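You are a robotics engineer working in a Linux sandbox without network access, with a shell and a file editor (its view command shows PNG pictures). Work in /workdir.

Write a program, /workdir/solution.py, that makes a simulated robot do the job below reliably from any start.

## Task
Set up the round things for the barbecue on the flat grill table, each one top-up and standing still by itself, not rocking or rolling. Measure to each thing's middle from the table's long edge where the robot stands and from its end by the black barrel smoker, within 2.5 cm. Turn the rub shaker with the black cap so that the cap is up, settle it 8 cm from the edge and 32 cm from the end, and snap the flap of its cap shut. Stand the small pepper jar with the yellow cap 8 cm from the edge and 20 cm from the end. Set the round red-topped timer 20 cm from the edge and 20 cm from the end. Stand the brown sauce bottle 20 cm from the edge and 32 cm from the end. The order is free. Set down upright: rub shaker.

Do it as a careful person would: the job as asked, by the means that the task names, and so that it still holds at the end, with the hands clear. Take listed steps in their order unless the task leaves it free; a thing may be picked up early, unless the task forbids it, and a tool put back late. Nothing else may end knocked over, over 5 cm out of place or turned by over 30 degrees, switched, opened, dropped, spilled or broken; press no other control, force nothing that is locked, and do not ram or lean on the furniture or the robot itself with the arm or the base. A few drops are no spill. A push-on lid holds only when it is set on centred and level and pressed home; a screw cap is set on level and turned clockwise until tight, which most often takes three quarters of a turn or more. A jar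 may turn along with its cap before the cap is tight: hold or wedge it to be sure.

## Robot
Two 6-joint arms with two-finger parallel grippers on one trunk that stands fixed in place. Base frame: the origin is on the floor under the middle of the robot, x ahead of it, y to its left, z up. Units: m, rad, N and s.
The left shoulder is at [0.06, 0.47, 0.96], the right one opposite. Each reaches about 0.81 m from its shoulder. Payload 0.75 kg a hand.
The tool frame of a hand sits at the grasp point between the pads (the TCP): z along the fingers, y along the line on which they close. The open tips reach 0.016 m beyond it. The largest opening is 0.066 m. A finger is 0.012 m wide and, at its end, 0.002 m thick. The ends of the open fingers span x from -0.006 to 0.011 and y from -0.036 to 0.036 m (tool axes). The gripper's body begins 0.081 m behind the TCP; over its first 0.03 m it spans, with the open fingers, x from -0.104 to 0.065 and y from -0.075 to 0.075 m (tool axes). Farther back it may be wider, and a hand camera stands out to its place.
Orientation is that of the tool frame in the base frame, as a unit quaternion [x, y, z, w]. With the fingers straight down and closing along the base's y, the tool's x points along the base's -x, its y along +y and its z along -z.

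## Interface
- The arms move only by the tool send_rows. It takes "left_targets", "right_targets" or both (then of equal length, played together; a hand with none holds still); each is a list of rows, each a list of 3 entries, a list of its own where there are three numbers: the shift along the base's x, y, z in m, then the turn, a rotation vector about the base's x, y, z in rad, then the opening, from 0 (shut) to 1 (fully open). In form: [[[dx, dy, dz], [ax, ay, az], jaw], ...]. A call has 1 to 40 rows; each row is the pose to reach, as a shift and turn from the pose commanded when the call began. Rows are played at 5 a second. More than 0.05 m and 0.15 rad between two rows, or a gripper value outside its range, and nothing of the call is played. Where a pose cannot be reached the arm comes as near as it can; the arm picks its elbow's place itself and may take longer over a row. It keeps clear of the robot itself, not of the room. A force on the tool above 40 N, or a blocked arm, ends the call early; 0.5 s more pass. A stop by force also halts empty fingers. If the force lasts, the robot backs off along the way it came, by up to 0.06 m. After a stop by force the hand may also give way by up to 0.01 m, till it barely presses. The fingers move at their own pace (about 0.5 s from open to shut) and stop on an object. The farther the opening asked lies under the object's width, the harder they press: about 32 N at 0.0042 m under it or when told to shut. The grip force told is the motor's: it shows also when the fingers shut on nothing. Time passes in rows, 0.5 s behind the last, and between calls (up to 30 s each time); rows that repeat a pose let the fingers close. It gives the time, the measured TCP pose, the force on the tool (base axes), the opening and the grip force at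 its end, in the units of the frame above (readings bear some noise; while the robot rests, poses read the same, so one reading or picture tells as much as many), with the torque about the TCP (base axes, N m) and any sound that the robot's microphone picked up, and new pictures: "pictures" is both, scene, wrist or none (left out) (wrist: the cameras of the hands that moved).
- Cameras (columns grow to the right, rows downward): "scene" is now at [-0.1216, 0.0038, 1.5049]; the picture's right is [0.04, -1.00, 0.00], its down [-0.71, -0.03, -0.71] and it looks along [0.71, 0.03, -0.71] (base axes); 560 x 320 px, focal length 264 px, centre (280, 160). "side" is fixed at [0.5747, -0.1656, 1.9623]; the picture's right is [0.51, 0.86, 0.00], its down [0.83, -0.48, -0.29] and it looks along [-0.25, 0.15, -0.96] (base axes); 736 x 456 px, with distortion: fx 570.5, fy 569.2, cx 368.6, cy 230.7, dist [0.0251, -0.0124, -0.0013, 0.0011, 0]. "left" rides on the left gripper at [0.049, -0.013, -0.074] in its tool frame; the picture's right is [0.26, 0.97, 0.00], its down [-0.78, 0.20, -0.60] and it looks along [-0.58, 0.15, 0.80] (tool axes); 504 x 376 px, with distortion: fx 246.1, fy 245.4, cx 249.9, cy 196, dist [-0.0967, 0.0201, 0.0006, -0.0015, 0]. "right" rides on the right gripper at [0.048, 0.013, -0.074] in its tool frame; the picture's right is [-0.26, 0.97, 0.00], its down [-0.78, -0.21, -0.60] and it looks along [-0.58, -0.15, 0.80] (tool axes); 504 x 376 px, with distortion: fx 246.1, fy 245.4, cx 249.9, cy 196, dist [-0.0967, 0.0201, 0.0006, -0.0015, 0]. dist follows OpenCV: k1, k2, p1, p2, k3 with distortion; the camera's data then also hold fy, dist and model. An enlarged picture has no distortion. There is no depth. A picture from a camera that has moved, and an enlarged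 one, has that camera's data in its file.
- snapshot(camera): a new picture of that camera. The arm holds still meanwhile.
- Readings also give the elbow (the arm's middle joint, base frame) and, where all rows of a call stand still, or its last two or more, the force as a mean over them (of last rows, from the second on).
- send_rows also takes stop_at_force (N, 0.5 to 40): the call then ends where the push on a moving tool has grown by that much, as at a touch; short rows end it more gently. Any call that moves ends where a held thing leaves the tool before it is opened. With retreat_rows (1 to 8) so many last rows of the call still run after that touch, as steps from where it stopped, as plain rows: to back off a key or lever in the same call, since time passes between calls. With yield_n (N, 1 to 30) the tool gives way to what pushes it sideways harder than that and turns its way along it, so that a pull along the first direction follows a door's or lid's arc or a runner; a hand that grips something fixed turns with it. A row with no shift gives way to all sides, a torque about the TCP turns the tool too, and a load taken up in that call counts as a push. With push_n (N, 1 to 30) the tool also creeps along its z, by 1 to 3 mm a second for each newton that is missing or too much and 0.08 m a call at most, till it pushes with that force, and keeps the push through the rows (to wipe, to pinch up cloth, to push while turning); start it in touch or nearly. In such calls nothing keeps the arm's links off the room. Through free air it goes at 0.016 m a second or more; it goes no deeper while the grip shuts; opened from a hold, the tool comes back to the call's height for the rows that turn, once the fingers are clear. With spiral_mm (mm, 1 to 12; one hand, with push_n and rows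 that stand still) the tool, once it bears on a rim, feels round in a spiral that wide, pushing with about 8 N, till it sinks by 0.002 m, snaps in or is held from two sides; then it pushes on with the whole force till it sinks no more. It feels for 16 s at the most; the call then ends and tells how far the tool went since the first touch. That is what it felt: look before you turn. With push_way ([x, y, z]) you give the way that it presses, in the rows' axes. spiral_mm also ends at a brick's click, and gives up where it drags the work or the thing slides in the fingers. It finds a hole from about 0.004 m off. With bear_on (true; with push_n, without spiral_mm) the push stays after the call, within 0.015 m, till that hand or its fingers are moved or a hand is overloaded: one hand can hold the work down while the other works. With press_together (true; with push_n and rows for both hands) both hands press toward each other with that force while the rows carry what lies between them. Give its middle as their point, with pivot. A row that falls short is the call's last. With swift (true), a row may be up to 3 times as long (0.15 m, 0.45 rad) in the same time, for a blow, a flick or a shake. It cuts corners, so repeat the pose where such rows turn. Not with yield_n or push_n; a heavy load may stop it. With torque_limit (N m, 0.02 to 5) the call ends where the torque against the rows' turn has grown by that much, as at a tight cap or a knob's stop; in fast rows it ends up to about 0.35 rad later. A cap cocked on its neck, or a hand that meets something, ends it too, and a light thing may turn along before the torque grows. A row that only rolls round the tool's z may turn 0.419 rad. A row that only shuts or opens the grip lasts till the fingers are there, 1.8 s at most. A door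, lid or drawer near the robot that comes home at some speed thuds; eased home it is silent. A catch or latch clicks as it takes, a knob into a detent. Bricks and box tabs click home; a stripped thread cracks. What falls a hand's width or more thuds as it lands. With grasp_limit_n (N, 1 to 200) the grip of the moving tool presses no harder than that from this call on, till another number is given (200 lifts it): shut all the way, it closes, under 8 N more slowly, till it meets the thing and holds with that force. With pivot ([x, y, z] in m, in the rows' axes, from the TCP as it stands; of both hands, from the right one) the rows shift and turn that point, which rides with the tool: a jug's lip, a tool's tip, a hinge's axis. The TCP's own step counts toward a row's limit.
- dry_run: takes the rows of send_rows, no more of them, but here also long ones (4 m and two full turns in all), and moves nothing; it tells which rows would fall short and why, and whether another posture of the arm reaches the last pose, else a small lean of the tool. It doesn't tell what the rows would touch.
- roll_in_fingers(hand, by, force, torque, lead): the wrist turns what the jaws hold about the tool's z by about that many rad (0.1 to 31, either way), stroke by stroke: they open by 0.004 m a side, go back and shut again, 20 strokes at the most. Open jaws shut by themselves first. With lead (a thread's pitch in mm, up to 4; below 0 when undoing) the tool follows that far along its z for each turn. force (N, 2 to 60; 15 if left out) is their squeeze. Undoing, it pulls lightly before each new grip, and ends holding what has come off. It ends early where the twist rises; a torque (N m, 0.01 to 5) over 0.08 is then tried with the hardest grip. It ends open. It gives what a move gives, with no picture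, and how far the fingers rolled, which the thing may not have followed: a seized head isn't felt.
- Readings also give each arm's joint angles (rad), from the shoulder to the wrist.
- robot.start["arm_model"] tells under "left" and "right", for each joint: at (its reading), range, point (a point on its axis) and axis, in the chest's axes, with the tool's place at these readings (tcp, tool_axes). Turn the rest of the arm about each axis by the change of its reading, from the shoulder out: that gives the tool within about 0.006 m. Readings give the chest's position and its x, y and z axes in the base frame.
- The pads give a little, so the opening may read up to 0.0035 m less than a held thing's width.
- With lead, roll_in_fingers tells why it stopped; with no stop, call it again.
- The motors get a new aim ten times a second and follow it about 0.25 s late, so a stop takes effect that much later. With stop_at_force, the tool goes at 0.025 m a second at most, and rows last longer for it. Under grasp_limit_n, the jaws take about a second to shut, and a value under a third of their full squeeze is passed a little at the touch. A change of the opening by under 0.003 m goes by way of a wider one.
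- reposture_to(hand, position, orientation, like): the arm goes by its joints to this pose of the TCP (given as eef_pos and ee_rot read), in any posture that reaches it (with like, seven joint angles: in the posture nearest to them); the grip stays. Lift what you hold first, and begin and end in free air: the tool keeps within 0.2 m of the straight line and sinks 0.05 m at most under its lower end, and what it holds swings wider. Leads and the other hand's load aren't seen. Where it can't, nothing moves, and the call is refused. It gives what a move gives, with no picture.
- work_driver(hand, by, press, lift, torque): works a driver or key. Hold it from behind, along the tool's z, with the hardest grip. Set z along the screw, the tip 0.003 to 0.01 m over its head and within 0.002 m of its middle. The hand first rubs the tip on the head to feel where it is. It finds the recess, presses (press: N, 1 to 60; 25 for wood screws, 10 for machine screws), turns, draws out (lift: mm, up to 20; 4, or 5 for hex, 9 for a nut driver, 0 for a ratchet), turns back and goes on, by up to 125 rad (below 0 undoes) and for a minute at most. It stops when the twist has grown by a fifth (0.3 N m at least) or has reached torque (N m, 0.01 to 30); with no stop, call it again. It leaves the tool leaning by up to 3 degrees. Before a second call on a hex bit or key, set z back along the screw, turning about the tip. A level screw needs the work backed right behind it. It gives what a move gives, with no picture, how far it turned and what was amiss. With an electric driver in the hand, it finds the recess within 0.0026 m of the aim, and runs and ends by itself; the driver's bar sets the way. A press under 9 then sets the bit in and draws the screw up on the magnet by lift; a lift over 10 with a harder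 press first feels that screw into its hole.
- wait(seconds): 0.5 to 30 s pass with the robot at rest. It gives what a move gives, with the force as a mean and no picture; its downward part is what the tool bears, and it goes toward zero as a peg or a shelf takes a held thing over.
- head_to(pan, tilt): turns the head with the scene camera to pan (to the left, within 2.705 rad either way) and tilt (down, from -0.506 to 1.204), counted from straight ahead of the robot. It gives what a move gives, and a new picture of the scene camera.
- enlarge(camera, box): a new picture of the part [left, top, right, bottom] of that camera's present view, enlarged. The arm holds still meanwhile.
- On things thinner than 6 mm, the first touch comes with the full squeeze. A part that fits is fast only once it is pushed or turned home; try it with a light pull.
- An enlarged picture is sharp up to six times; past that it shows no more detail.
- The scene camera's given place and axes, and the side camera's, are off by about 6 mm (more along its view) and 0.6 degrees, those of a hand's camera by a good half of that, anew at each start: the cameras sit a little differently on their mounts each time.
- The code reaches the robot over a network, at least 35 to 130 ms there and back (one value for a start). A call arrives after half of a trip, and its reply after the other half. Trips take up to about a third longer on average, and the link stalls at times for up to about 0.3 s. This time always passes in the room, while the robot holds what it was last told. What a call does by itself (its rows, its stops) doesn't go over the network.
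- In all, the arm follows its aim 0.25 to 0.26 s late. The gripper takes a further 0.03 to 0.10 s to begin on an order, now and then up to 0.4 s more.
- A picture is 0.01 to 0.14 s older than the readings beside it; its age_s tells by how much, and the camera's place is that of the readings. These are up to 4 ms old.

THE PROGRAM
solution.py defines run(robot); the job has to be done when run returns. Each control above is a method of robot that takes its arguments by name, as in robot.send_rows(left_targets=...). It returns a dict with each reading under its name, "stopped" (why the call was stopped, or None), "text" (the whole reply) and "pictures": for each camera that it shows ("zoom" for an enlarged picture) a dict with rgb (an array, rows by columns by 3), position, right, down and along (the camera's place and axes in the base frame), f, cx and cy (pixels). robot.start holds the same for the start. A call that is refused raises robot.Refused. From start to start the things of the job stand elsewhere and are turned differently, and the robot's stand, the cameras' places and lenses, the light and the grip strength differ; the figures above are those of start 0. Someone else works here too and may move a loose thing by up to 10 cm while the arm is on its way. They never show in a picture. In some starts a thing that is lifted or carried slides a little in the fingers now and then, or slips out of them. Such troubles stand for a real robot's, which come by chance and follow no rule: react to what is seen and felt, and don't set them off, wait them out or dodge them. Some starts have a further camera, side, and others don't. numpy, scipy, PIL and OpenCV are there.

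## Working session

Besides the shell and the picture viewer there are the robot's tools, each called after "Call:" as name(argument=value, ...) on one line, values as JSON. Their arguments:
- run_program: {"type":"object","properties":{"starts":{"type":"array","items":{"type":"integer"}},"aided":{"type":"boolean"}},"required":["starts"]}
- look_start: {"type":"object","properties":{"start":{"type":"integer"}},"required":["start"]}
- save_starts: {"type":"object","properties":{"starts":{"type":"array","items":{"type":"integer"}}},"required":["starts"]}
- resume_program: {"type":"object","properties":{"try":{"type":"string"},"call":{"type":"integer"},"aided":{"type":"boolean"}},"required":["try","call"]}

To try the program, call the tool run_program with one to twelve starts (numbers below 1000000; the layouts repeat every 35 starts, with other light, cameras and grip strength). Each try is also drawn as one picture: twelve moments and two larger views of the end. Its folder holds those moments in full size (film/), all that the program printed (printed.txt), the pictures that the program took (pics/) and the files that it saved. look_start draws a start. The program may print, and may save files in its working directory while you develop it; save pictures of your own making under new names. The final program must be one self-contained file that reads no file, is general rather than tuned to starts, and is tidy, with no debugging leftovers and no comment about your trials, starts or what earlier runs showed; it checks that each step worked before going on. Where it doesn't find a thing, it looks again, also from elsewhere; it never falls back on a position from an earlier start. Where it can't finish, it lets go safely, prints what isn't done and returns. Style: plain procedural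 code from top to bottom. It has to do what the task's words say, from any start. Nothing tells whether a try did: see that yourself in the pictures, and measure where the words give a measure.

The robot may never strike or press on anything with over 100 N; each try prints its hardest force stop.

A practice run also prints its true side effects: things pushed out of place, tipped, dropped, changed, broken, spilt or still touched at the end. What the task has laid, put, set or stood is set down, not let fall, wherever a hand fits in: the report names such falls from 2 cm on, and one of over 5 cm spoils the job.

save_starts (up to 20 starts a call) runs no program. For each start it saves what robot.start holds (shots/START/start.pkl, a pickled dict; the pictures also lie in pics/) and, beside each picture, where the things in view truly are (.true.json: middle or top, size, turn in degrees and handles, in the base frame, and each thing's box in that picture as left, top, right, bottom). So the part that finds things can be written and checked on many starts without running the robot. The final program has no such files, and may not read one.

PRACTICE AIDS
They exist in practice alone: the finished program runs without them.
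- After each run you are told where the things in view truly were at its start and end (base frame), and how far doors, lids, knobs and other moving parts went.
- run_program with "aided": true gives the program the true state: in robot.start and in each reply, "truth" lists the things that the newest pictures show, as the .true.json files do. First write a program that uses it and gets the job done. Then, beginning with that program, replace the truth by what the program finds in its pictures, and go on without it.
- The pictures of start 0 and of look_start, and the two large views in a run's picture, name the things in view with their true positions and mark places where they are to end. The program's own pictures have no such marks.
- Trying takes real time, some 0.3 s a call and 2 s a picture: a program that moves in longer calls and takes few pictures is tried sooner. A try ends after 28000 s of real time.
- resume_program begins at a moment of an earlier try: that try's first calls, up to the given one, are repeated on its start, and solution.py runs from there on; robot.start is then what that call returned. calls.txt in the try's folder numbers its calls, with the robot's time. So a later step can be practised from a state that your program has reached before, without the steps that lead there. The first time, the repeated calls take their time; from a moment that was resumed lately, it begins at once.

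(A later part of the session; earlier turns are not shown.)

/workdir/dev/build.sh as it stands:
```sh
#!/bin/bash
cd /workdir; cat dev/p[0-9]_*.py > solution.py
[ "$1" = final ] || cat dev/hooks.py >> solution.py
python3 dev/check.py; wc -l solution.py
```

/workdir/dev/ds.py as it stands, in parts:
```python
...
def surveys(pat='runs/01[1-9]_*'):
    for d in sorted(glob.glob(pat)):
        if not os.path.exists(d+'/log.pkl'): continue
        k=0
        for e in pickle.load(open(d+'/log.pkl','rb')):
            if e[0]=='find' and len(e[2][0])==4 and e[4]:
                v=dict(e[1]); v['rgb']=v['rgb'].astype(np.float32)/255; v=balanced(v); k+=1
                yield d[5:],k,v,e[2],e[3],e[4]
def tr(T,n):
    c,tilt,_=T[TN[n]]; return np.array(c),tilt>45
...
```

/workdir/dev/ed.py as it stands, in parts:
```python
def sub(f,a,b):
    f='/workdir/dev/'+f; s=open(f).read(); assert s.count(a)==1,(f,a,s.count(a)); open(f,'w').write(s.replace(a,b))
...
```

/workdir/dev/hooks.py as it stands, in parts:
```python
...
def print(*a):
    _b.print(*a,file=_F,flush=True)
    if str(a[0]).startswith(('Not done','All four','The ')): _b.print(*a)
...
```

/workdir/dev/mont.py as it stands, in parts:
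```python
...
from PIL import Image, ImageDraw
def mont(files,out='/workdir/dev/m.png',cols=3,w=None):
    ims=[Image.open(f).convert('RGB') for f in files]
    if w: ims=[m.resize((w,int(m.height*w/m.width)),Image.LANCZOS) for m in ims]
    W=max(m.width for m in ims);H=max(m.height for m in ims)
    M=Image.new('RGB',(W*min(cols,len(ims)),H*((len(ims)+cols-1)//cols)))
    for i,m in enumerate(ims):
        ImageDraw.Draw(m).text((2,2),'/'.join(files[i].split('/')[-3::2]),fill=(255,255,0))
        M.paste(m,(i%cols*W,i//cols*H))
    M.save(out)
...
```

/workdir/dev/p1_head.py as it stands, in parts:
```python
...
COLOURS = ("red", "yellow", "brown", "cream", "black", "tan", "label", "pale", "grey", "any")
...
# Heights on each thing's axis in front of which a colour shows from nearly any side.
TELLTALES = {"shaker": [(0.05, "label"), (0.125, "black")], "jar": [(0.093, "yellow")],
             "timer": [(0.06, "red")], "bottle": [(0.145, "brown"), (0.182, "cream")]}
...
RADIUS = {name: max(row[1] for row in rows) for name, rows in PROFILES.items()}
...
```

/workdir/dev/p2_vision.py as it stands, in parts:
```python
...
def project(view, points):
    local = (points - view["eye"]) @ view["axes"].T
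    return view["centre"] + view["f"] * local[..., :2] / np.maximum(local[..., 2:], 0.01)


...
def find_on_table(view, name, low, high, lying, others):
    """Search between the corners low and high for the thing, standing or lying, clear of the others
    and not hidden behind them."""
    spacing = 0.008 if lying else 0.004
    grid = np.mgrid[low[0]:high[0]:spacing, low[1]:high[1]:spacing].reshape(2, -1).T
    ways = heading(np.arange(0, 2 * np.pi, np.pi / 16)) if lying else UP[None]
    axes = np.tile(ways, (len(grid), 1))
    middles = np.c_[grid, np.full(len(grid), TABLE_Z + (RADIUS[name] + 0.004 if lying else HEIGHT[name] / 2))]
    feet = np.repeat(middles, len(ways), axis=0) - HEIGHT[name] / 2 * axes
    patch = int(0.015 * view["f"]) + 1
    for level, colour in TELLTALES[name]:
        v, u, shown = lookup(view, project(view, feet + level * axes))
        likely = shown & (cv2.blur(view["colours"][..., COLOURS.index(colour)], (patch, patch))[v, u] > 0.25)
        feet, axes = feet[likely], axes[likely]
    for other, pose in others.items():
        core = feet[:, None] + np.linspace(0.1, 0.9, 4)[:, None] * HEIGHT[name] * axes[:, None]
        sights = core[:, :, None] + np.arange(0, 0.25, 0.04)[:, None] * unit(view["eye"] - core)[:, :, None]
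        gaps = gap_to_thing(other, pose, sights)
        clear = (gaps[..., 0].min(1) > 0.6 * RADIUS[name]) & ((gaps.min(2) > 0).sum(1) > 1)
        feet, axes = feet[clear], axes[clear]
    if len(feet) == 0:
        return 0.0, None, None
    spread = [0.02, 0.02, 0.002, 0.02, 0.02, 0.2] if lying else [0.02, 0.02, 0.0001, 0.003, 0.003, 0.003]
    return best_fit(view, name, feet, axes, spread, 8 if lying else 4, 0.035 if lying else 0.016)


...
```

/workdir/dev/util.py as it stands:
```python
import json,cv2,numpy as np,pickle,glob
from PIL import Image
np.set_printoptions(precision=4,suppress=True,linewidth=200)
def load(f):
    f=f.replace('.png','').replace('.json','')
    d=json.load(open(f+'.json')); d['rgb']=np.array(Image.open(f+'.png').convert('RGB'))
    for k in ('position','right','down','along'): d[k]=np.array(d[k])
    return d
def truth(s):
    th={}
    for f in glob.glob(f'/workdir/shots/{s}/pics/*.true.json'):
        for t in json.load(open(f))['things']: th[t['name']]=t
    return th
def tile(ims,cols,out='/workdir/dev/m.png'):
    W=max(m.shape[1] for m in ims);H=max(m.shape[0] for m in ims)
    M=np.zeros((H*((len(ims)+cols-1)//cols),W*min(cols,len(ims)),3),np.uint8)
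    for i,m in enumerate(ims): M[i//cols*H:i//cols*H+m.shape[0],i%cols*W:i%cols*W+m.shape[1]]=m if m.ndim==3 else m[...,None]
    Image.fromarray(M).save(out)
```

```bash
cd /workdir/dev; cat p5_look.py p6_handle.py p8_run.py hooks.py
```

```text
# ---------------------------------------------------------------- looking

FOUND, SURE = 0.36, 0.5  # least score of a fit that counts as the thing, and one that leaves no doubt


def close_up(robot, camera, whole, points):
    """An enlarged view of the part of the picture whole that holds these points."""
    rows, columns = whole["free"].shape
    pixels = project(whole, np.asarray(points))
    low = np.clip(pixels.min(0) - 4, 0, [columns - 40, rows - 24])
    high = np.clip(pixels.max(0) + 4, low + [40, 24], [columns, rows])
    box = [int(low[0]), int(low[1]), int(high[0]), int(high[1])]
    return make_view(robot.enlarge(camera=camera, box=box)["pictures"]["zoom"])


def box_corners(low, high):
    return np.array(list(itertools.product(*zip(low, high))))


def table_corner(view, edge_range, end_range, stretch, slants):
    """The corner between the long edge and the smoker's end, and the directions along both."""
    strength, on_edge, inward = find_rim(view, edge_range, np.array([1.0, 0, 0]), stretch, slants)
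    if strength < 0.004:
        return None
    strength, on_end, _ = find_rim(view, end_range, np.array([0, 1.0, 0]),
                                   (on_edge[0] + 0.07, on_edge[0] + 0.26), slants)
    if strength < 0.004:
        return None
    lengthwise = np.cross(UP, inward)
    return {"corner": on_edge + ((on_end - on_edge) @ lengthwise) * lengthwise,
            "inward": inward, "lengthwise": lengthwise}


def find_table(robot, state):
    """Turn the head to the table and measure its corner, first roughly, then enlarged."""
    for pan, tilt in ((0.0, 0.87), (-0.35, 0.95), (0.3, 0.8)):
        state["reply"] = robot.head_to(pan=pan, tilt=tilt)
        state["scene"] = make_view(state["reply"]["pictures"]["scene"])
        rough = table_corner(state["scene"], (0.1, 0.45), (-0.9, 0.1), (-0.15, 0.5), np.arange(-0.1, 0.101, 0.005))
        if rough:
            x, y, _ = corner = rough["corner"]
            view = close_up(robot, "scene", state["scene"], box_corners(corner - [0.04, 0.04, 0], corner + [0.3, 0.55, 0]))
            table = table_corner(view, (x - 0.03, x + 0.03), (y - 0.03, y + 0.03), (y + 0.07, y + 0.5),
                                 np.arange(-0.1, 0.101, 0.003))
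            if table:
                return dict(table, failed=[])
    return None


def work_area(table):
    """Low and high corner of the space in which the things are sought."""
    return table["corner"] + [0.01, 0.01, 0], table["corner"] + [0.66, 0.76, 0.17]


def table_view(robot, state, table):
    """The head camera's enlarged view of the work area, with the arms marked as hiding it."""
    view = close_up(robot, "scene", state["scene"], box_corners(*work_area(table)))
    for hand in HANDS:
        tcp, frame, elbow = arm_pose(hand, read_joints(state, hand))
        wrist = tcp - WRIST_TO_TCP * frame[:, 2]
        points = np.vstack([tcp + HAND_BALLS[:, :3] @ frame.T, np.linspace(wrist, elbow, 8),
                            np.linspace(elbow, SHOULDER[hand], 8)])
        for point, radius in zip(points, np.append(HAND_BALLS[:, 3] + 0.008, [0.045] * 16)):
            depth = (point - view["eye"]) @ view["axes"][2]
            if depth > 0.1:
                cv2.circle(view["free"], project(view, point).astype(int).tolist(), int(view["f"] * radius / depth), 0, -1)
    return view


def find_things(view, names, low, high, known):
    """Poses of those of the named things that the view shows; the clearest fits claim their room first."""
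    found = {}
    for least in (SURE, FOUND):
        for name in sorted(set(names) - set(found), key=lambda name: (name == "shaker", -HEIGHT[name])):
            fit = find_on_table(view, name, low, high, False, {**known, **found})
            if fit[0] < SURE + 0.05:
                score, *pose = find_on_table(view, name, low, high, True, {**known, **found})
                fit = max(fit, (score - 0.05, *pose), key=lambda fit: fit[0])
            if fit[0] > least:
                found[name] = fit[1:]
    return found


def map_clutter(table, view, things):
    """Note how far each spot is from the flat things on the table, and from the taller bowl of sauce."""
    xs, ys = (table["corner"][k] - MAP_MARGIN + MAP_CELL * np.arange(MAP_SIZE[k]) for k in (0, 1))
    view = dict(view, free=view["free"].copy())
    for name, (foot, axis) in things.items():
        hull = cv2.convexHull(project(view, outline(name, foot, axis, view["eye"])[0]).astype(np.int32))
        cv2.fillPoly(view["free"], [hull], 0)
        cv2.polylines(view["free"], [hull], True, 0, 7)
    rgb, shown = from_above(view, view["rgb"], xs, ys, 0.012)
    ratio = rgb / np.median(rgb[40:85, 45:110].reshape(-1, 3), axis=0)
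    flat = shown & ((np.ptp(ratio, axis=2) > 0.25 * ratio.max(2) + 0.05) | (ratio.min(2) > 1.55))
    brown, shown = from_above(view, view["colours"][..., COLOURS.index("brown")], xs, ys, 0.028)
    table["clutter"] = {}
    for height, marks, speck, around in ((0.03, flat, 2, 0), (0.055, shown & (brown > 0.5), 9, 0.028)):
        marks[:25], marks[:, :25] = False, False
        marks = cv2.morphologyEx(marks.astype(np.uint8), cv2.MORPH_OPEN, np.ones((speck, speck), np.uint8))
        table["clutter"][height] = np.clip(MAP_CELL * cv2.distanceTransform(1 - marks, cv2.DIST_L2, 5) - around, 0, 1)


def hand_view(robot, state, hand):
    """A new view from the hand's camera, whose mount is gauged by the open fingers in it."""
    view = make_view(robot.snapshot(camera=hand)["pictures"][hand])
    tcp, frame = read_pose(state, hand)
    view["eye"], view["axes"] = frame.T @ (view["eye"] - tcp), view["axes"] @ frame
    if state["jaw"][hand] == 1:
        state["mounts"][hand].append(fit_mount(view))
    eyes, axes, quality = (np.array(column) for column in zip(*state["mounts"][hand]))
    weights = np.maximum(quality, 0.01) ** 8
    view["eye"] = np.average(eyes, axis=0, weights=weights)
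    view["axes"] = Rotation.from_matrix(axes).mean(weights).as_matrix()
    hide_fingers(view, state["reply"][hand + "_width"])
    view["eye"], view["axes"] = tcp + frame @ view["eye"], view["axes"] @ frame.T
    return view


def other_views(robot, state, table):
    """Further views of the table, one after the other, for things that the head camera misses."""
    low, high = work_area(table)
    yield close_up(robot, "scene", state["scene"], box_corners(low - [0, 0.05, 0], high + [0.15, 0.3, 0]))
    if "side" in robot.start["pictures"]:
        yield make_view(robot.snapshot(camera="side")["pictures"]["side"])
    for hand in HANDS:
        toward = unit(((low + high) / 2 - SHOULDER[hand]) * [1, 1, 0])
        frame = grasp_frames(UP, toward, 1.3, 1)
        reach_for(robot, state, hand, SHOULDER[hand] + 0.36 * toward + 0.16 * UP, frame)
        view = hand_view(robot, state, hand)
        park(robot, state, hand)
        yield view


def survey(robot, state, table):
    """Where the things are now; one that is not found is left out."""
    low, high = work_area(table)
    view = table_view(robot, state, table)
    things = find_things(view, PLACES, low, high, {})
    further = other_views(robot, state, table)
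    while len(things) < len(PLACES) and (other := next(further, None)):
        things.update(find_things(other, set(PLACES) - set(things), low, high + [0.1, 0.3, 0], things))
    map_clutter(table, view, things)
    return things


def shifted_things(robot, state, table, things):
    """Those of these things that the head camera now plainly sees somewhere else, with their new poses."""
    view = table_view(robot, state, table)
    shifted = {}
    for name, (foot, axis) in things.items():
        in_sight = lookup(view, project(view, outline(name, foot, axis, view["eye"])[0]))[2].mean() > 0.7
        if in_sight and likeness(view, name, foot[None], axis[None])[0] < 0.45:
            others = {other: pose for other, pose in things.items() if other != name}
            pose = find_things(view, [name], foot - 0.2, foot + 0.2, others).get(name)
            if pose and np.linalg.norm(pose[0] - foot) > 0.015:
                shifted[name] = pose
    return shifted


# ---------------------------------------------------------------- handling

# Openings that the fingers may read when they hold each thing.
HELD_WIDTH = {"shaker": (0.044, 0.059), "jar": (0.03, 0.047), "timer": (0.052, 0.0645), "bottle": (0.034, 0.0635)}


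def merge_looks(looks, axis):
    """Where a point lies by the arm's readings, and the small turn by which they misread the hand.

    Each look holds the TCP, the point and the thing's axis as they appeared from the hand camera.
    """
    rows, values = [np.c_[np.zeros((3, 3)), np.eye(3)] / 0.05], [np.zeros(3)]
    for tcp, point, seen_axis in looks:
        error = 0.0003 + 0.012 * np.linalg.norm(point - tcp)
        rows += [np.c_[np.eye(3), np.cross(point - tcp, -np.eye(3)).T] / error,
                 np.c_[np.zeros((3, 3)), np.cross(axis, -np.eye(3)).T] / 0.02]
        values += [point / error, (seen_axis - axis) / 0.02]
    solution = np.linalg.lstsq(np.vstack(rows), np.concatenate(values), rcond=None)[0]
    return solution[:3], turn(solution[3:])


def look_at(robot, state, hand, name, pose, level, looks):
    """Add a look at the point at this level of the thing's axis; gives merge_looks, or None if unseen."""
    foot, axis = pose
    point, skew = merge_looks(looks, axis) if looks else (foot + level * axis, np.eye(3))
    tcp = read_pose(state, hand)[0]
    expected = tcp + skew @ (point - level * axis - tcp)
    score, foot, seen_axis = find_near(hand_view(robot, state, hand), name, expected, skew @ axis,
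                                       0.01 if looks else 0.03)
    if score < FOUND - 0.06:
        return None
    looks.append((tcp, foot + level * seen_axis, seen_axis))
    return merge_looks(looks, axis)


def back_away(robot, state, hand, distance):
    tcp, frame = read_pose(state, hand)
    move_to(robot, state, hand, tcp - distance * frame[:, 2], frame, 0.015)


def take(robot, state, table, things, move):
    """Come at the thing under the hand camera's guidance and grip it; gives the grip, or None."""
    name, hand, frame, level = move["name"], move["hand"], move["pick"], move["level"]
    point, axis, skew, looks = move["start"], things[name][1], np.eye(3), []
    if not reach_for(robot, state, hand, point - LOOKS[0] * frame[:, 2], frame):
        return None
    for back in LOOKS:
        if looks and not move_to(robot, state, hand, point - back * frame[:, 2], skew @ frame, within=0.003):
            return None
        if shifted_things(robot, state, table, things):
            return None
        merged = look_at(robot, state, hand, name, things[name], level, looks)
        if merged is None or np.linalg.norm(merged[0] - move["start"]) > 0.045:
            return None
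        point, skew = merged
    if not (move_to(robot, state, hand, point - 0.036 * frame[:, 2], skew @ frame, 0.008, within=0.0015)
            and move_to(robot, state, hand, point, skew @ frame, 0.008, within=0.004)):
        return None
    tcp = read_pose(state, hand)[0]
    width = set_jaw(robot, state, hand, 0.0, 4)
    if not HELD_WIDTH[name][0] < width < HELD_WIDTH[name][1]:
        return None
    return {"foot": frame.T @ (point - tcp) * [1, 0, 1] - level * frame.T @ axis, "axis": frame.T @ axis,
            "skew": frame.T @ skew @ frame, "offset": point - move["start"], "width": width}


def holds(state, hand, grip):
    return abs(state["reply"][hand + "_width"] - grip["width"]) < 0.005


def lower_until_borne(robot, state, hand, depth):
    """Go down in small steps until something stops the hand, then ease off to a light touch."""
    start, frame = read_pose(state, hand)
    for sunk in np.arange(0.004, depth, 0.004):
        tcp = read_pose(state, hand)[0]
        move_to(robot, state, hand, np.append(start[:2], tcp[2] - 0.004), frame, 0.004)
        short = sunk - (start - read_pose(state, hand)[0])[2]
        if short > 0.006:
            return send_poses(robot, state, hand, [tcp, tcp + (short - 0.003) * UP], [frame, frame])
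    return False


def carry(robot, state, table, things, move, grip):
    """Carry the held thing to just above its spot; tells whether it got there, still held as it was."""
    name, hand = move["name"], move["hand"]
    others = {other: pose for other, pose in things.items() if other != name}
    others.update(shifted_things(robot, state, table, others))
    tcp, frame = read_pose(state, hand)
    goal = move["spot"] - move["put"] @ grip["foot"]
    cost, path = plan_carry(table, others, hand, load_balls(name, grip["foot"], grip["axis"]),
                            (tcp - grip["offset"], frame @ grip["skew"].T), (goal, move["put"]))
    if np.isinf(cost) or not is_free(others, name, move["spot"], 0.008):
        return False
    tcps, frames, _ = arm_pose(hand, path)
    tcps, frames = tcps + grip["offset"], frames @ grip["skew"]
    return (move_to(robot, state, hand, tcps[0], frames[0], 0.01, within=0.006) and holds(state, hand, grip)
            and follow(robot, state, hand, joints_for(hand, tcps, frames), 0.018) and holds(state, hand, grip)
            and move_to(robot, state, hand, goal + grip["offset"] + 0.016 * UP, frames[-1], 0.008, within=0.003)
            and holds(state, hand, grip))


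def let_go(robot, state, hand):
    """Lower whatever the hand holds until it is borne, open the fingers and take the hand away."""
    holding = state["jaw"][hand] < 1 and state["reply"][hand + "_width"] > 0.015
    if holding:
        lower_until_borne(robot, state, hand, read_pose(state, hand)[0][2] - TABLE_Z)
        set_jaw(robot, state, hand, 1.0, 6)
    if read_pose(state, hand)[0][2] < TABLE_Z + 0.25:
        back_away(robot, state, hand, BACK_OFF)
    park(robot, state, hand)
    if state["jaw"][hand] < 1:
        set_jaw(robot, state, hand, 1.0)


def move_thing(robot, state, table, things, move):
    """Make one planned move; tells whether the thing was stood on its spot."""
    grip = take(robot, state, table, things, move)
    arrived = bool(grip) and carry(robot, state, table, things, move, grip)
    let_go(robot, state, move["hand"])
    if not arrived:
        table["failed"].append(move)
    return arrived


# ---------------------------------------------------------------- the job

ROUNDS = 18
TOLERANCE = 0.025


def misplacement(table, name, pose):
    return np.linalg.norm((pose[0] - place_of(table, name))[:2]) if standing(pose) else np.inf


def set_up(robot, state, undone):
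    """Survey and act in turns until all is as asked; undone always names what is not."""
    for hand in HANDS:
        park(robot, state, hand)
    table = find_table(robot, state)
    if table is None:
        print("The table's corner was not found.")
        return
    settings, flap_shut, pushes = dict.fromkeys(PLACES, 0), False, 0
    for turns_left in range(ROUNDS, -1, -1):
        things = survey(robot, state, table)
        errors = {name: misplacement(table, name, pose) for name, pose in things.items()}
        undone[:] = [f"the {name} is not on its place" for name in PLACES if errors.get(name, np.inf) > TOLERANCE]
        undone += [] if flap_shut else ["the shaker's flap is not shut"]
        if turns_left == 0:
            return
        names = [name for name in things if errors[name] > min(0.006 + 0.002 * settings[name], 0.016)]
        move = names and (plan_order(table, things, names) or plan_aside(table, things, names))
        if move:
            arrived = move_thing(robot, state, table, things, move)
            settings[move["name"]] += arrived
            flap_shut = flap_shut and (arrived or move["name"] != "shaker")
        elif not flap_shut and pushes < 5 and np.isfinite(errors.get("shaker", np.inf)):
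            flap_shut, pushes = shut_flap(robot, state, table, things), pushes + 1
        else:
            return


def run(robot):
    state = {"reply": robot.start, "heard": "", "jaw": dict.fromkeys(HANDS, 1.0),
             "lead": {hand: np.zeros(6) for hand in HANDS}, "mounts": {hand: [] for hand in HANDS}}
    undone = ["nothing is set up"]
    try:
        set_up(robot, state, undone)
    except robot.Refused as refusal:
        print("The robot refused a call:", refusal)
        for hand in HANDS:
            with contextlib.suppress(robot.Refused):
                let_go(robot, state, hand)
    print("Not done: " + "; ".join(undone) + "." if undone else "All four things stand on their places, flap shut.")


# ---- development hooks
import time as _time, pickle as _pickle
np.set_printoptions(precision=4, suppress=True, linewidth=200)
import builtins as _b
_F=open('log.txt','w')
def print(*a):
    _b.print(*a,file=_F,flush=True)
    if str(a[0]).startswith(('Not done','All four','The ')): _b.print(*a)
_LOG=[]; _T={'calls':0,'views':[], 'truth':{}}
def _mm(v): return (np.asarray(v)*1e3).round(1)
def _deg(v): return np.degrees(np.asarray(v)).round(1)
def _wrap(name,fn):
    orig=globals()[name]
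    def w(*a,**k):
        r=orig(*a,**k); fn(r,*a,**k); return r
    globals()[name]=w
def _draw(view,fits,txt):
    im=(np.clip(view['rgb'],0,1)*255*(.6+.4*view['free'][...,None])).astype(np.uint8)
    for n,f,a in fits:
        if f is None: continue
        for p in project(view,outline(n,f,a,view['eye'])[0]):
            x,y=np.rint(p).astype(int)
            if 0<=x<im.shape[1] and 0<=y<im.shape[0]: im[y,x]=(0,255,255)
    cv2.putText(im,txt,(3,14),0,.5,(255,255,0))
    cv2.imwrite('dbg_%03d_%02d.jpg'%(_T['calls'],len(_T['views'])),im[...,::-1]); _T['views'].append(0)
def _fn(r,view,name,foot,axis,reach,*a,**k):
    print(_T['calls'],'   near',name,'%.2f'%r[0],'vs expected',_mm(r[1]+r[2]*GRIP[name]-foot-axis*GRIP[name]),'axis',r[2].round(3))
    _draw(view,[(name,r[1],r[2])],'%s %.2f'%(name,r[0]))
    _LOG.append(('near',name,{k:((np.clip(v,0,1)*255).astype(np.uint8) if k=='rgb' else v) for k,v in view.items() if k!='colours'},foot,axis,reach,r))
_wrap('find_near',_fn)
def _ft(r,view,name,low,high,lying,*a,**k):
    _T.setdefault('sc',[]).append('%s%s %.2f'%(name,'~'*lying,r[0]))
_wrap('find_on_table',_ft)
def _fs(r,view,*a,**k):
    print(_T['calls'],'  find',*_T.pop('sc',[])); _draw(view,[(n,*p) for n,p in r.items()],'find')
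    _LOG.append(('find',{k:((np.clip(v,0,1)*255).astype(np.uint8) if k=='rgb' else v) for k,v in view.items() if k!='colours'},a,r,dict(_T['truth'])))
_wrap('find_things',_fs)
def _sv(r,robot,state,table):
    print(_T['calls'],'SURVEY',{n:(_mm((p[0]-place_of(table,n))[:2]).tolist(),standing(p)) for n,p in r.items()})
    cv2.imwrite('clutter_%03d.png'%_T['calls'],np.clip(np.dstack([table['clutter'][h] for h in (.03,.03,.055)])*5000,0,255).astype(np.uint8)[::-1,::-1])
_wrap('survey',_sv)
_wrap('find_table',lambda r,*a,**k:print('TABLE',r))
_wrap('shifted_things',lambda r,*a,**k:r and print('SHIFTED',r))
_wrap('look_at',lambda r,*a,**k:r and print('   merged',r[0],_deg(Rotation.from_matrix(r[1]).as_rotvec())))
def _pl(m,*a,**k):
    az=lambda R:np.degrees(np.arctan2(R[1,2],R[0,2]))
    if m: print('PLAN %s/%s c%.1f sl%.2f az%.0f>%.0f%s'%(m['name'],m['hand'][0],m['cost'],np.arcsin(-m['put'][2,2]),az(m['pick']),az(m['put']),'F' if m['put'][2,0]>0 else ''),m['spot'])
_mt=move_thing
def move_thing(robot,state,table,things,move):
    _pl(move); return _mt(robot,state,table,things,move)
def _fo(r,robot,state,hand,path,*a,**k):
    p,R,_=arm_pose(hand,path[-1]); p1,R1=read_pose(state,hand); y=state['reply']
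    print(_T['calls'],'    mv',hand[0],p1,'err',_mm(p1-p),'lat %.1f'%_mm((p1-p)@R[:,1]),'%.1fdeg'%np.degrees(np.linalg.norm(turn_between(R,R1))),'F',y[hand+'_wrist_force'],'w',y[hand+'_width'],y['stopped'] or '',[l for l in y['text'].split('\n') if 'reach' in l] or '')
_wrap('play_path',_fo)
_wrap('set_jaw',lambda r,robot,state,hand,jaw,*a:print(_T['calls'],'    jaw',jaw,r,read_pose(state,hand)[0],state['reply'][hand+'_finger_force'],state['reply']['stopped'] or '',[l for l in state['reply']['text'].split('\n') if 'sound' in l or 'heard' in l] or ''))
_wrap('take',lambda r,*a:print('TAKE',r and (_mm(r['foot']),_mm(r['offset']),_deg(Rotation.from_matrix(r['skew']).as_rotvec()))))
_wrap('carry',lambda r,*a:print('CARRY',r))
_wrap('lower_until_borne',lambda r,robot,state,hand,*a:print('   borne',r))
def _fe(r,view,foot,axis):
    h,g=r; d=unit(foot+HEIGHT['shaker']*axis-view['eye'])
    print('   CAP az %.0f el %.0f holes %.2f dir %.0f hinge %d %.2f'%(_deg(np.arctan2(d[1],d[0])),-_deg(np.arcsin(d[2])),np.linalg.norm(h),_deg(np.arctan2(h[1],h[0])),g.argmax()*5%180,g.max()))
_wrap('cap_marks',_fe)
_wrap('shut_flap',lambda r,*a:print('FLAP',r))
_wrap('push_flap',lambda r,*a:print('PUSH',r))
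class _Proxy:
    def __init__(s,r): s._r=r; s.start=r.start; s.Refused=r.Refused
    def __getattr__(s,n):
        f=getattr(s._r,n)
        def g(*a,**k):
            _T['calls']+=1; y=f(*a,**k)
            if n=='send_rows' and any(w in y['text'] for w in ('click','thud','sound','heard','microphone')): print('      SOUND',[l for l in y['text'].split('\n') if any(w in l for w in ('click','thud','sound','heard','microphone'))])
            for t in y.get('truth') or []:
                key=(tuple(t.get('centre',())),t.get('tilt'),t.get('now'))
                if _T['truth'].get(t['name'],key)!=key and not (t['name'] in ('lid','black sifter cap') or 'now' in t and t['now']==_T['truth'][t['name']][2]): print('      TRUTH',t['name'],key)
                _T['truth'][t['name']]=key
            return y
        return g
_run=run
def run(robot):
    try: _run(_Proxy(robot))
    finally:
        _pickle.dump(_LOG,open('log.pkl','wb')); print('cpu %.0f'%_time.process_time())
```

```bash
cd /workdir/dev; cat p7_flap.py; cat t17.py ds.py sum.sh lg.sh ed.py; ls ../runs | tail -30
```

```text
# ---------------------------------------------------------------- the shaker's flap
# The flap is a half disc, hinged across the middle of the cap's top. Open, it uncovers three tan holes.

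FLAP_WAYS = heading(np.arange(0, 2 * np.pi, np.pi / 36))  # directions in which it may point when shut
HOLE_AREA = 60e-6
CLEAR = 0.42  # least score of a fit that places the cap well enough to read its top
HAND_CAMERA = np.array([0.049, 0.0, -0.074])  # in the tool frame, as is the next
CAP_IN_SIGHT = np.array([-0.03, 0.0, 0.055])
FINGERTIP = np.array([[x, y, 0.016] for x in (-0.003, 0.009) for y in (-0.002, 0.002)])  # of the shut fingers


def cap_marks(view, foot, axis):
    """What the cap's top shows: the direction of its uncovered holes, as long as they are many,
    and for each of FLAP_WAYS how clearly a hinge line runs across it."""

    def colours_at(offsets):
        return sample(view["rgb"], project(view, foot + HEIGHT["shaker"] * axis + offsets - dot(offsets, axis) * UP))

    cell = 0.0005
    grid = np.moveaxis(np.mgrid[-0.03:0.03:cell, -0.03:0.03:cell, 0:1], 0, -1)[:, :, 0]
    rgb = cv2.GaussianBlur(colours_at(grid), (0, 0), 1.5) / np.clip(np.median(view["rgb"]) / 0.45, 0.6, 1.3)
    disc = cv2.getStructuringElement(cv2.MORPH_ELLIPSE, (27, 27))
    warm = cv2.morphologyEx(rgb[..., 0] - rgb[..., 2], cv2.MORPH_TOPHAT, disc) > 0.055
    holes = warm & (rgb[..., 0] > 0.22) & (np.abs(np.linalg.norm(grid, axis=2) - 0.0175) < 0.0055)
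    hinge = []
    for way in FLAP_WAYS:
        band = np.arange(-0.004, 0.0041, cell)[:, None, None] * way
        level = np.log(colours_at(band + np.linspace(-0.02, 0.02, 41)[:, None] * np.cross(UP, way)).mean(2) + 0.04)
        hinge.append(np.abs(np.clip(level[3:] - level[:-3], -0.25, 0.25).mean(1)).max())
    return unit(grid[holes]).sum(0) * cell ** 2 / HOLE_AREA, np.array(hinge)


def cap_poses(table, things, way):
    """Poses from which a hand camera looks down on the cap at a slant, those that face way first."""
    top, poses = things["shaker"][0] + HEIGHT["shaker"] * UP, []
    for hand, lean in itertools.product(HANDS, (0.3, 0.45, 0.6)):
        outward = unit((top - SHOULDER[hand]) * [1, 1, 0])
        frames = grasp_frames(UP, outward, np.pi / 2 - lean, 1) @ turn(np.linspace(-2.5, 2.5, 21)[:, None] * UP)
        tcps, sights = top - frames @ CAP_IN_SIGHT, frames @ unit(CAP_IN_SIGHT - HAND_CAMERA)
        costs = path_cost(table, things, hand, np.array([way_down(hand, *pose) for pose in zip(tcps, frames)]))
        costs += 20 * (np.arcsin(-sights[:, 2]) - 0.85) ** 2 + unit(sights * [1, 1, 0]) @ way
        poses += zip(costs, itertools.repeat(hand), tcps, frames, unit(sights * [1, 1, 0]))
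    return [pose[1:] for pose in sorted(poses, key=lambda pose: pose[0]) if pose[0] < 2.5]


def look_at_cap(robot, state, table, things, way, count):
    """Look at the cap from up to count sides, until holes show; gives the summed cap_marks, or None."""
    tried, marks, last = [], [], None
    for hand, tcp, frame, sight in cap_poses(table, things, way):
        if len(marks) == count or marks and np.linalg.norm(marks[-1][0]) > 1:
            break
        if any(sight @ other > 0.5 for other in tried):
            continue
        if last not in (None, hand):
            park(robot, state, last)
        tried, last = tried + [sight], hand
        if reach_for(robot, state, hand, tcp, frame):
            view = hand_view(robot, state, hand)
            score, foot, axis = find_near(view, "shaker", *things["shaker"], 0.024)
            if score > CLEAR:
                marks.append(cap_marks(view, foot, axis))
    for hand in HANDS:
        park(robot, state, hand)
    return [sum(column) for column in zip(*marks)] or None


def plan_push(table, things, way):
    """The hand and the frame, nearly upright, with which to push the flap shut; None if none reaches."""
    top, pushes = things["shaker"][0] + HEIGHT["shaker"] * UP, []
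    around = heading(np.arange(0, 2 * np.pi, np.pi / 12))
    for hand, lean in itertools.product(HANDS, (0, 0.15, 0.3, 0.45)):
        frames = grasp_frames(UP, around, np.pi / 2 - lean, 1)
        costs = path_cost(table, things, hand, backing_paths(hand, top + 0.016 * UP, frames, 0.07), "shaker")
        pushes += zip(costs + lean * (1 - 0.5 * around @ way), itertools.repeat(hand), frames)
    cost, hand, frame = min(pushes, key=lambda push: push[0])
    return (hand, frame) if np.isfinite(cost) else None


def push_flap(robot, state, things, hand, frame, way):
    """Push the flap shut with the fingertips; tells whether it clicked, or None if it was not pressed.

    The tips go down a spiral that closes in on the hinge, so they bear down and don't tip the shaker.
    """
    expected = things["shaker"][0] + HEIGHT["shaker"] * UP
    top, skew, looks = expected, np.eye(3), []
    if not reach_for(robot, state, hand, top - frame @ CAP_IN_SIGHT + 0.015 * UP, frame):
        return None
    for above in (0.015, 0.0):
        move_to(robot, state, hand, top - frame @ CAP_IN_SIGHT + above * UP, skew @ frame, within=0.006)
        merged = look_at(robot, state, hand, "shaker", things["shaker"], HEIGHT["shaker"], looks)
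        if merged is None or abs(merged[0][2] - expected[2]) > 0.016:
            return None
        top, skew = merged
    set_jaw(robot, state, hand, 0.0)
    tip = FINGERTIP @ frame.T
    tip = tip.mean(0) + np.ptp(tip @ way) / 2 * way
    angles = np.linspace(2.0, 0.3, 12)[:, None]
    radii = np.minimum(0.0155 + 0.008 * angles, 0.027)
    tcps, frame = top - tip + radii * (np.cos(angles) * way + np.sin(angles) * UP), skew @ frame
    state["heard"] = ""
    pressed = (move_to(robot, state, hand, tcps[0] + 0.016 * UP, frame, 0.008, within=0.002)
               and move_to(robot, state, hand, tcps[0], frame, 0.005, within=0.002)
               and play_path(robot, state, hand, joints_for(hand, tcps, frame), 0.003)
               and lower_until_borne(robot, state, hand, 0.024))
    move_to(robot, state, hand, read_pose(state, hand)[0] + 0.06 * UP, frame, 0.01)
    set_jaw(robot, state, hand, 1.0)
    return "click" in state["heard"] or (False if pressed else None)


def shut_flap(robot, state, table, things):
    """Push the flap home and look at it again; tells whether it is shut.

    Where no hole shows, the flap may still be ajar, so both halves of the cap's top are pressed.
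    """
    marks = look_at_cap(robot, state, table, things, np.zeros(3), 4)
    if marks is None:
        return False
    holes, hinge = marks
    way = FLAP_WAYS[np.argmax(hinge + 0.15 * np.linalg.norm(holes) * FLAP_WAYS @ holes)]
    gaping, pressed, clicked = np.linalg.norm(holes) > 0.5, 0, False
    for way in [way] if gaping else [way, -way]:
        push = plan_push(table, things, way)
        if push:
            clicked = push_flap(robot, state, things, *push, way)
            pressed += clicked is not None
            park(robot, state, push[0])
        if clicked:
            break
    if not clicked and pressed < 2:
        return False
    marks = look_at_cap(robot, state, table, things, way, 1)
    return marks is None or np.linalg.norm(marks[0]) < 0.5


from ds import *
rows=[]; name=sys.argv[1]; last=None
for run,k,v,a,r,T in surveys(*sys.argv[2:]):
    if TN[name] not in T: continue
    c,ly=tr(T,name); key=(run,[T.get(TN[n],(0,))[0] for n in (name,'bottle')],T.get('shaker flap'))
    if key==last: continue
    last=key
    others={n:p for n,p in r.items() if n!=name and (n!='shaker' or np.linalg.norm(middle(n,p)-tr(T,n)[0])<.035)}; t=time.time()
    fits=[find_on_table(v,name,a[1],a[2],l,others) for l in (False,True)]; t=time.time()-t
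    f=fits[ly]; ok=f[1] is not None and np.linalg.norm(middle(name,f[1:])-c)<.035
    w=dict(v,free=v['free'].copy())
    if ok: cv2.fillPoly(w['free'],[cv2.convexHull(project(v,outline(name,*f[1:],v['eye'])[0]).astype(np.int32))],0)
    false=max(find_on_table(w,name,a[1],a[2],l,others)[0] for l in (False,True))
    rows.append((f[0],fits[1-ly][0],false,ly,t))
    if not ok or f[0]<max(false,fits[1-ly][0])+.12: print(run,k,'ly' if ly else 'st','%.2f'%f[0],'' if ok else 'WRONG','alt %.2f false %.2f'%(fits[1-ly][0],false),'%.1fs'%t,flush=True)
R=np.array(rows)
for l in (0,1):
    if (R[:,3]==l).any(): print('ly',l,(R[:,3]==l).sum(),'true/alt/false/-/time pct 0,10,50,100\n',np.percentile(R[R[:,3]==l],[0,10,50,100],axis=0).T[[0,1,2,4]].round(2).tolist())
import sys,time; sys.path.insert(0,'dev')
from lib import *
import lib,os
def surveys(pat='runs/01[1-9]_*'):
    for d in sorted(glob.glob(pat)):
        if not os.path.exists(d+'/log.pkl'): continue
        k=0
        for e in pickle.load(open(d+'/log.pkl','rb')):
            if e[0]=='find' and len(e[2][0])==4 and e[4]:
                v=dict(e[1]); v['rgb']=v['rgb'].astype(np.float32)/255; v=balanced(v); k+=1
                yield d[5:],k,v,e[2],e[3],e[4]
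def tr(T,n):
    c,tilt,_=T[TN[n]]; return np.array(c),tilt>45
def middle(n,p): return p[0]+p[1]*{'shaker':.0655,'jar':.05,'timer':.017,'bottle':.093}[n]
if __name__=='__main__':
  for run,k,v,a,r,T in surveys():
    out=[]
    for n in TN:
        if TN[n] not in T: continue
        c,ly=tr(T,n)
        if n not in r: out.append('%s MISSING'%n); continue
        if np.linalg.norm(middle(n,r[n])-c)>.035: out.append('%s OFF %s'%(n,((middle(n,r[n])-c)*1e3).round()))
    if out: print(run,k,out)
#!/bin/bash
# brief log: plans, outcomes, stops, sounds
for r in "$@"; do echo "== $r"; grep -E 'PLAN|TAKE None|CARRY False|SHIFTED|stopped|blocked|left the|reach|thud|FLAP False|PUSH (None|False)|borne False|Not done|Error|cpu' /workdir/runs/$r/log.txt | sed -E -e 's/ err .*deg//' -e 's/\(the readings.*//' -e 's/stopped in (row [0-9]+).*passed its limit at/STOP \1/' -e 's/np.float64//' -e 's/array//g' -e 's/ +/ /g' | cut -c1-${W:-130}; done
#!/bin/bash
# lg.sh run from to : log lines between two call numbers
awk -v a=$2 -v b=$3 '{ if ($1 ~ /^[0-9]+$/) c=$1+0; if (c>=a && c<=b) print }' /workdir/runs/$1/log.txt | sed -E -e 's/\(the readings.*//' -e 's/stopped in (row [0-9]+).*passed its limit at/STOP \1/' -e 's/np\.//g' -e 's/array//g' -e 's/barbecue //' -e 's/, None\)//' -e 's/ +/ /g' -e 's/\[ /[/g' | cut -c1-${W:-150}
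def sub(f,a,b):
    f='/workdir/dev/'+f; s=open(f).read(); assert s.count(a)==1,(f,a,s.count(a)); open(f,'w').write(s.replace(a,b))
def between(f,a,b,new):
    f='/workdir/dev/'+f; s=open(f).read(); i=s.index(a); j=s.index(b,i+1) if b else len(s); open(f,'w').write(s[:i]+new+s[j:])
006_start24
006_start4
006_start7
006_start8
006_start9
007_start2
008_start12
008_start13
008_start20
008_start22
008_start8
008_start9
009_start5
010_start5
011_start0
011_start20
011_start8
012_start8
013_start8
014_start8
015_start0
015_start13
015_start2
015_start9
016_start1
016_start12
016_start3
016_start4
016_start6
016_start7
```

```bash
cd /workdir/dev; cat lib.py; python3 - <<'E'
from ed import *
sub('p1_head.py','"shaker": [(0.05, "label"), (0.125, "black")]','"shaker": [(0.098, "label"), (0.125, "black")]')
E
./build.sh; cd ..; timeout 550 python3 dev/t17.py shaker 'runs/01[56]_*'
```

```text
import glob as _g
for _f in sorted(_g.glob('/workdir/dev/p[0-9]_*.py')): exec(compile(open(_f).read(),_f,'exec'))
from util import *
TN={'shaker':'barbecue rub shaker','jar':'spice jar','timer':'kitchen timer','bottle':'barbecue sauce bottle'}
def tpose(th,n):
    t=th[TN[n]]; c=np.array(t['centre'])
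    if t['tilt']>45: a=np.array([-1,.02,0]); return c-a*.0655,a
    return np.array([c[0],c[1],.8]),UP
def draw(view,fits,scale=1,txt=''):
    im=cv2.resize((np.clip(view['rgb'],0,1)*255*(.6+.4*view['free'][...,None])).astype(np.uint8),None,fx=scale,fy=scale,interpolation=cv2.INTER_CUBIC)
    for n,f,a in fits:
        if f is None: continue
        for p in project(view,outline(n,f,a,view['eye'])[0]):
            x,y=((p+.5)*scale).astype(int)
            if 0<=x<im.shape[1] and 0<=y<im.shape[0]: im[y:y+2,x:x+2]=(0,255,255)
    cv2.putText(im,txt,(3,14),0,.5,(255,255,0))
    return im
1318 solution.py
015_start0 5 st 0.36  alt 0.34 false 0.34 1.0s
015_start0 6 st 0.35  alt 0.35 false 0.35 1.1s
015_start0 7 st 0.35  alt 0.35 false 0.35 1.0s
015_start13 1 ly 0.36 WRONG alt 0.20 false 0.36 0.9s
015_start2 1 ly 0.42 WRONG alt 0.17 false 0.42 1.0s
015_start9 1 ly 0.36 WRONG alt 0.16 false 0.36 1.0s
016_start1 6 ly 0.34 WRONG alt 0.20 false 0.34 0.9s
016_start12 7 st 0.34  alt 0.40 false 0.40 1.0s
016_start4 6 st 0.40  alt 0.35 false 0.35 1.1s
016_start4 7 st 0.39  alt 0.35 false 0.37 1.1s
016_start4 9 st 0.46  alt 0.34 false 0.37 1.0s
016_start7 1 ly 0.34 WRONG alt 0.19 false 0.34 1.0s
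016_start7 7 st 0.44  alt 0.33 false 0.33 1.0s
ly 0 30 true/alt/false/-/time pct 0,10,50,100
 [[0.34, 0.36, 0.55, 0.66], [0.3, 0.32, 0.34, 0.42], [0.3, 0.32, 0.35, 0.47], [0.8, 0.87, 1.0, 1.3]]
ly 1 19 true/alt/false/-/time pct 0,10,50,100
 [[0.34, 0.35, 0.61, 0.65], [0.16, 0.17, 0.22, 0.35], [0.33, 0.34, 0.36, 0.42], [0.89, 0.91, 1.0, 1.12]]
```

```bash
cd /workdir; cat > dev/t18.py <<'E'
from ds import *
want={('015_start0',5),('015_start13',1),('016_start4',6),('016_start7',1),('016_start12',7),('015_start2',1)}
ims=[]
for run,k,v,a,r,T in surveys('runs/01[56]_*'):
    if (run,k) not in want: continue
    c,ly=tr(T,'shaker')
    p=project(v,c).astype(int); x0=max(p[0]-70,0); y0=max(p[1]-60,0)
    crop=lambda im: cv2.resize(im[y0:y0+120,x0:x0+140],None,fx=2,fy=2,interpolation=cv2.INTER_CUBIC)
    g=lambda n: np.repeat(v['colours'][...,COLOURS.index(n),None],3,2)
    im=np.hstack([crop(v['rgb']),crop(g('label')),crop(g('black'))]); im=(np.clip(im,0,1)*255).astype(np.uint8)
    im=np.pad(im,((0,240-im.shape[0]),(0,840-im.shape[1]),(0,0)))
    cv2.putText(im,'%s %d'%(run,k),(3,14),0,.5,(255,255,0)); ims.append(im); print(run,k,v['rgb'].shape,v['f'])
cv2.imwrite('dev/m.png',np.vstack([np.hstack(ims[i:i+2]) for i in (0,2,4)])[...,::-1])
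E
python3 dev/t18.py
```

```text
015_start0 5 (320, 560, 3) 481.6
015_start13 1 (320, 560, 3) 452.3
015_start2 1 (320, 560, 3) 447.4
016_start12 7 (320, 560, 3) 472.7
016_start4 6 (320, 560, 3) 450.9
016_start7 1 (320, 560, 3) 448.7
```

View /workdir/dev/m.png

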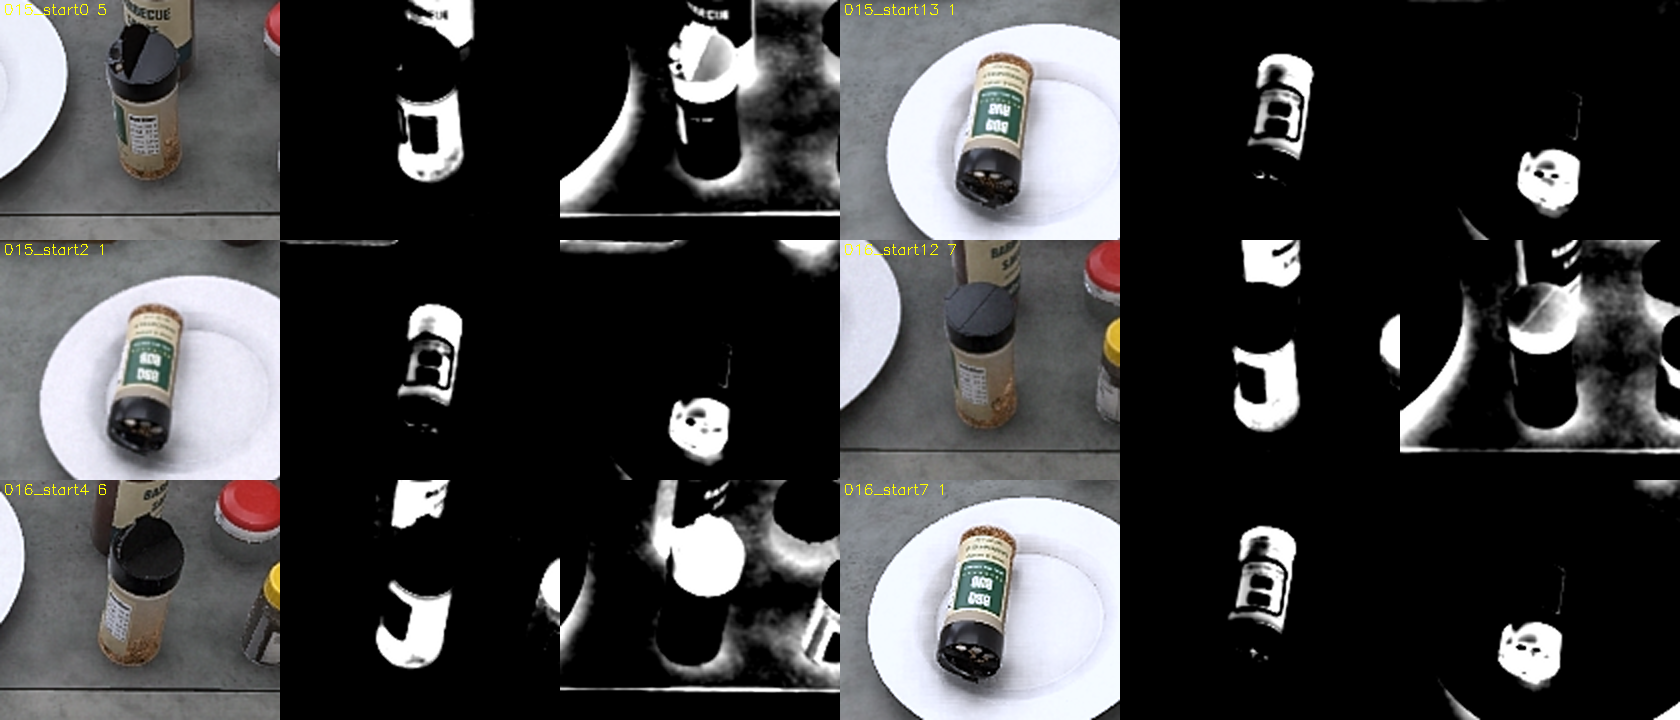

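```bash
cd /workdir/dev; python3 - <<'E'
from ed import *
sub('p1_head.py','"shaker": [(0.098, "label"), (0.125, "black")]','"shaker": [(0.04, "label"), (0.125, "black")]')
sub('p2_vision.py','patch = int(0.015 * view["f"]) + 1','patch = int(1.6 * RADIUS[name] * view["f"]) + 1')
sub('p2_vision.py','(patch, patch))[v, u] > 0.25)','(patch, patch))[v, u] > 0.2)')
E
./build.sh; cd ..; timeout 550 python3 dev/t17.py shaker 'runs/01[56]_*'
```

```text
1318 solution.py
015_start0 7 st 0.48  alt 0.39 false 0.39 1.2s
016_start1 10 st 0.56  alt 0.40 false 0.44 1.2s
016_start1 11 st 0.55  alt 0.42 false 0.44 1.1s
016_start12 7 st 0.48  alt 0.38 false 0.38 0.9s
ly 0 30 true/alt/false/-/time pct 0,10,50,100
 [[0.48, 0.53, 0.6, 0.67], [0.35, 0.35, 0.38, 0.42], [0.35, 0.35, 0.38, 0.47], [0.83, 0.87, 1.04, 1.26]]
ly 1 19 true/alt/false/-/time pct 0,10,50,100
 [[0.57, 0.59, 0.62, 0.65], [0.17, 0.19, 0.28, 0.36], [0.36, 0.36, 0.38, 0.41], [0.66, 0.83, 1.0, 1.22]]
```

```bash
cd /workdir; dev/sum.sh 016_start1; grep -n "PLAN bottle" runs/016_start1/log.txt | head; for r in runs/01[56]_*; do echo $r; awk '/PLAN/{b=($2 ~ /bottle/)} b && /jaw 0/{printf "  grip %s F%s:", $4, $NF; h=1} b && h && /mv/{for(i=1;i<=NF;i++) if($i=="w") printf " %s",$(i+1)} b && h && /jaw 1/{h=0; print ""}' $r/log.txt; done
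```

```text
== 016_start1
PLAN timer/r c5.1 sl0.95 az30>10 [ 0.4568 -0.1748 0.8 ]
TAKE None
PLAN timer/r c0.7 sl0.68 az0>-10 [ 0.4568 -0.1748 0.8 ]
PLAN jar/r c3.0 sl0.70 az30>-40 [ 0.3368 -0.1749 0.8 ]
PLAN bottle/l c0.7 sl0.35 az-10>-10 [ 0.4567 -0.0548 0.8 ]
CARRY False
 SOUND ['heard: thud']
95 mv l [0.3351 0.4521 1.208 ] F [-8.4, 3.6, -10.1] w 0.0 stopped in row 24 (left hand): the held thing left the tool; the command
PLAN shaker/l c2.9 sl0.40 az-1>-120 [ 0.3367 -0.0549 0.8 ]
113 mv l [0.4167 0.2025 0.875 ] F [6.3, -5.5, 2.3] w 0.0 stopped in row 7 (left hand): the held thing left the tool; the commanded
CARRY False
PLAN shaker/l c3.1 sl0.70 az-7>-120 [ 0.3367 -0.0549 0.8 ]
PLAN shaker/l c0.4 sl0.55 az-120>-120 [ 0.3367 -0.0549 0.8 ]
PLAN bottle/l c0.8 sl0.25 az-148>-90 [ 0.4567 -0.0548 0.8 ]
CARRY False
192 mv l [0.4227 0.5141 0.8781] F [-0.8, 0.3, 1.2] w 0.0 stopped in row 1 (left hand): the held thing left the tool; the commanded
PLAN bottle/l c1.2 sl0.40 az-103>-90 [ 0.4567 -0.0548 0.8 ]
cpu 76
110:PLAN bottle/l c0.7 sl0.35 az-10>-10 [ 0.4567 -0.0548  0.8   ]
253:PLAN bottle/l c0.8 sl0.25 az-148>-90 [ 0.4567 -0.0548  0.8   ]
278:PLAN bottle/l c1.2 sl0.40 az-103>-90 [ 0.4567 -0.0548  0.8   ]
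runs/015_start0
  grip 0.0544 F30.7: 0.0544 0.0544 0.0544 0.0544 0.0544 0.0544 0.0544 0.0544 0.0544 0.0544
runs/015_start13
  grip 0.0568 F33.2: 0.0559 0.0559 0.0558 0.0557 0.0557 0.0557 0.0557 0.0557 0.0557 0.0557
  grip 0.0 F25.8: 0.0 0.0 0.0 0.0 0.0 0.0 0.0 0.0 0.0 0.0 0.0
runs/015_start2
  grip 0.0573 F19.5: 0.0573 0.0573 0.0573 0.0573 0.0573 0.0573 0.0573 0.0573 0.0573 0.0573 0.0573 0.0573
  grip 0.0 F16.1: 0.0 0.0 0.0 0.0 0.0 0.0 0.0
runs/015_start9
  grip 0.056 F24.9: 0.0558 0.0558 0.0558 0.0558 0.0558 0.0558 0.0558 0.0558 0.0558 0.0558 0.0558 0.0558 0.0558
runs/016_start1
  grip 0.0559 F26.5: 0.0559 0.0559 0.0147 0.0147 0.0
  grip 0.059 F25.7: 0.0 0.0 0.0
  grip 0.0584 F26.5: 0.0584 0.058 0.058 0.058 0.058 0.058 0.058 0.058 0.058
  grip 0.0 F21.1: 0.0 0.0 0.0 0.0 0.0 0.0 0.0
runs/016_start12
  grip 0.0561 F29.6: 0.0561 0.0561 0.0561 0.0561 0.0561 0.0561 0.0561 0.0561 0.0561 0.0561 0.0561
  grip 0.0565 F29.7: 0.0565 0.0565 0.0565 0.0565 0.0565 0.0565 0.0565 0.0565 0.0565 0.0565 0.0565
runs/016_start3
  grip 0.0593 F22.0: 0.0588 0.0588 0.0588 0.0588 0.0585 0.0585 0.0585 0.0585 0.0585
runs/016_start4
  grip 0.057 F32.3: 0.0564 0.0563 0.0563 0.0563 0.0563 0.0563 0.0563 0.0563 0.0563 0.0563 0.0563 0.0561 0.0561
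  grip 0.0563 F33.0: 0.0563 0.0563 0.0563 0.0563 0.0563 0.0563 0.0563 0.0563 0.0563 0.0563
  grip 0.0 F25.5: 0.0 0.0 0.0 0.0 0.0 0.0 0.0 0.0 0.0 0.0
runs/016_start6
  grip 0.0565 F30.2: 0.0564 0.0564 0.0564 0.0564 0.0564 0.0563 0.0563 0.0563 0.0563 0.0563 0.0563 0.0563 0.0563
  grip 0.0 F23.6: 0.0 0.0 0.0 0.0 0.0 0.0 0.0 0.0
runs/016_start7
  grip 0.0568 F32.9: 0.0568 0.0568 0.0568 0.0568 0.0568 0.0568 0.0568 0.0568 0.0568 0.0568
  grip 0.0578 F32.7: 0.0574 0.0574 0.0574 0.0574 0.0574 0.0574 0.0574 0.0574 0.0574 0.0574 0.0574 0.0574
```

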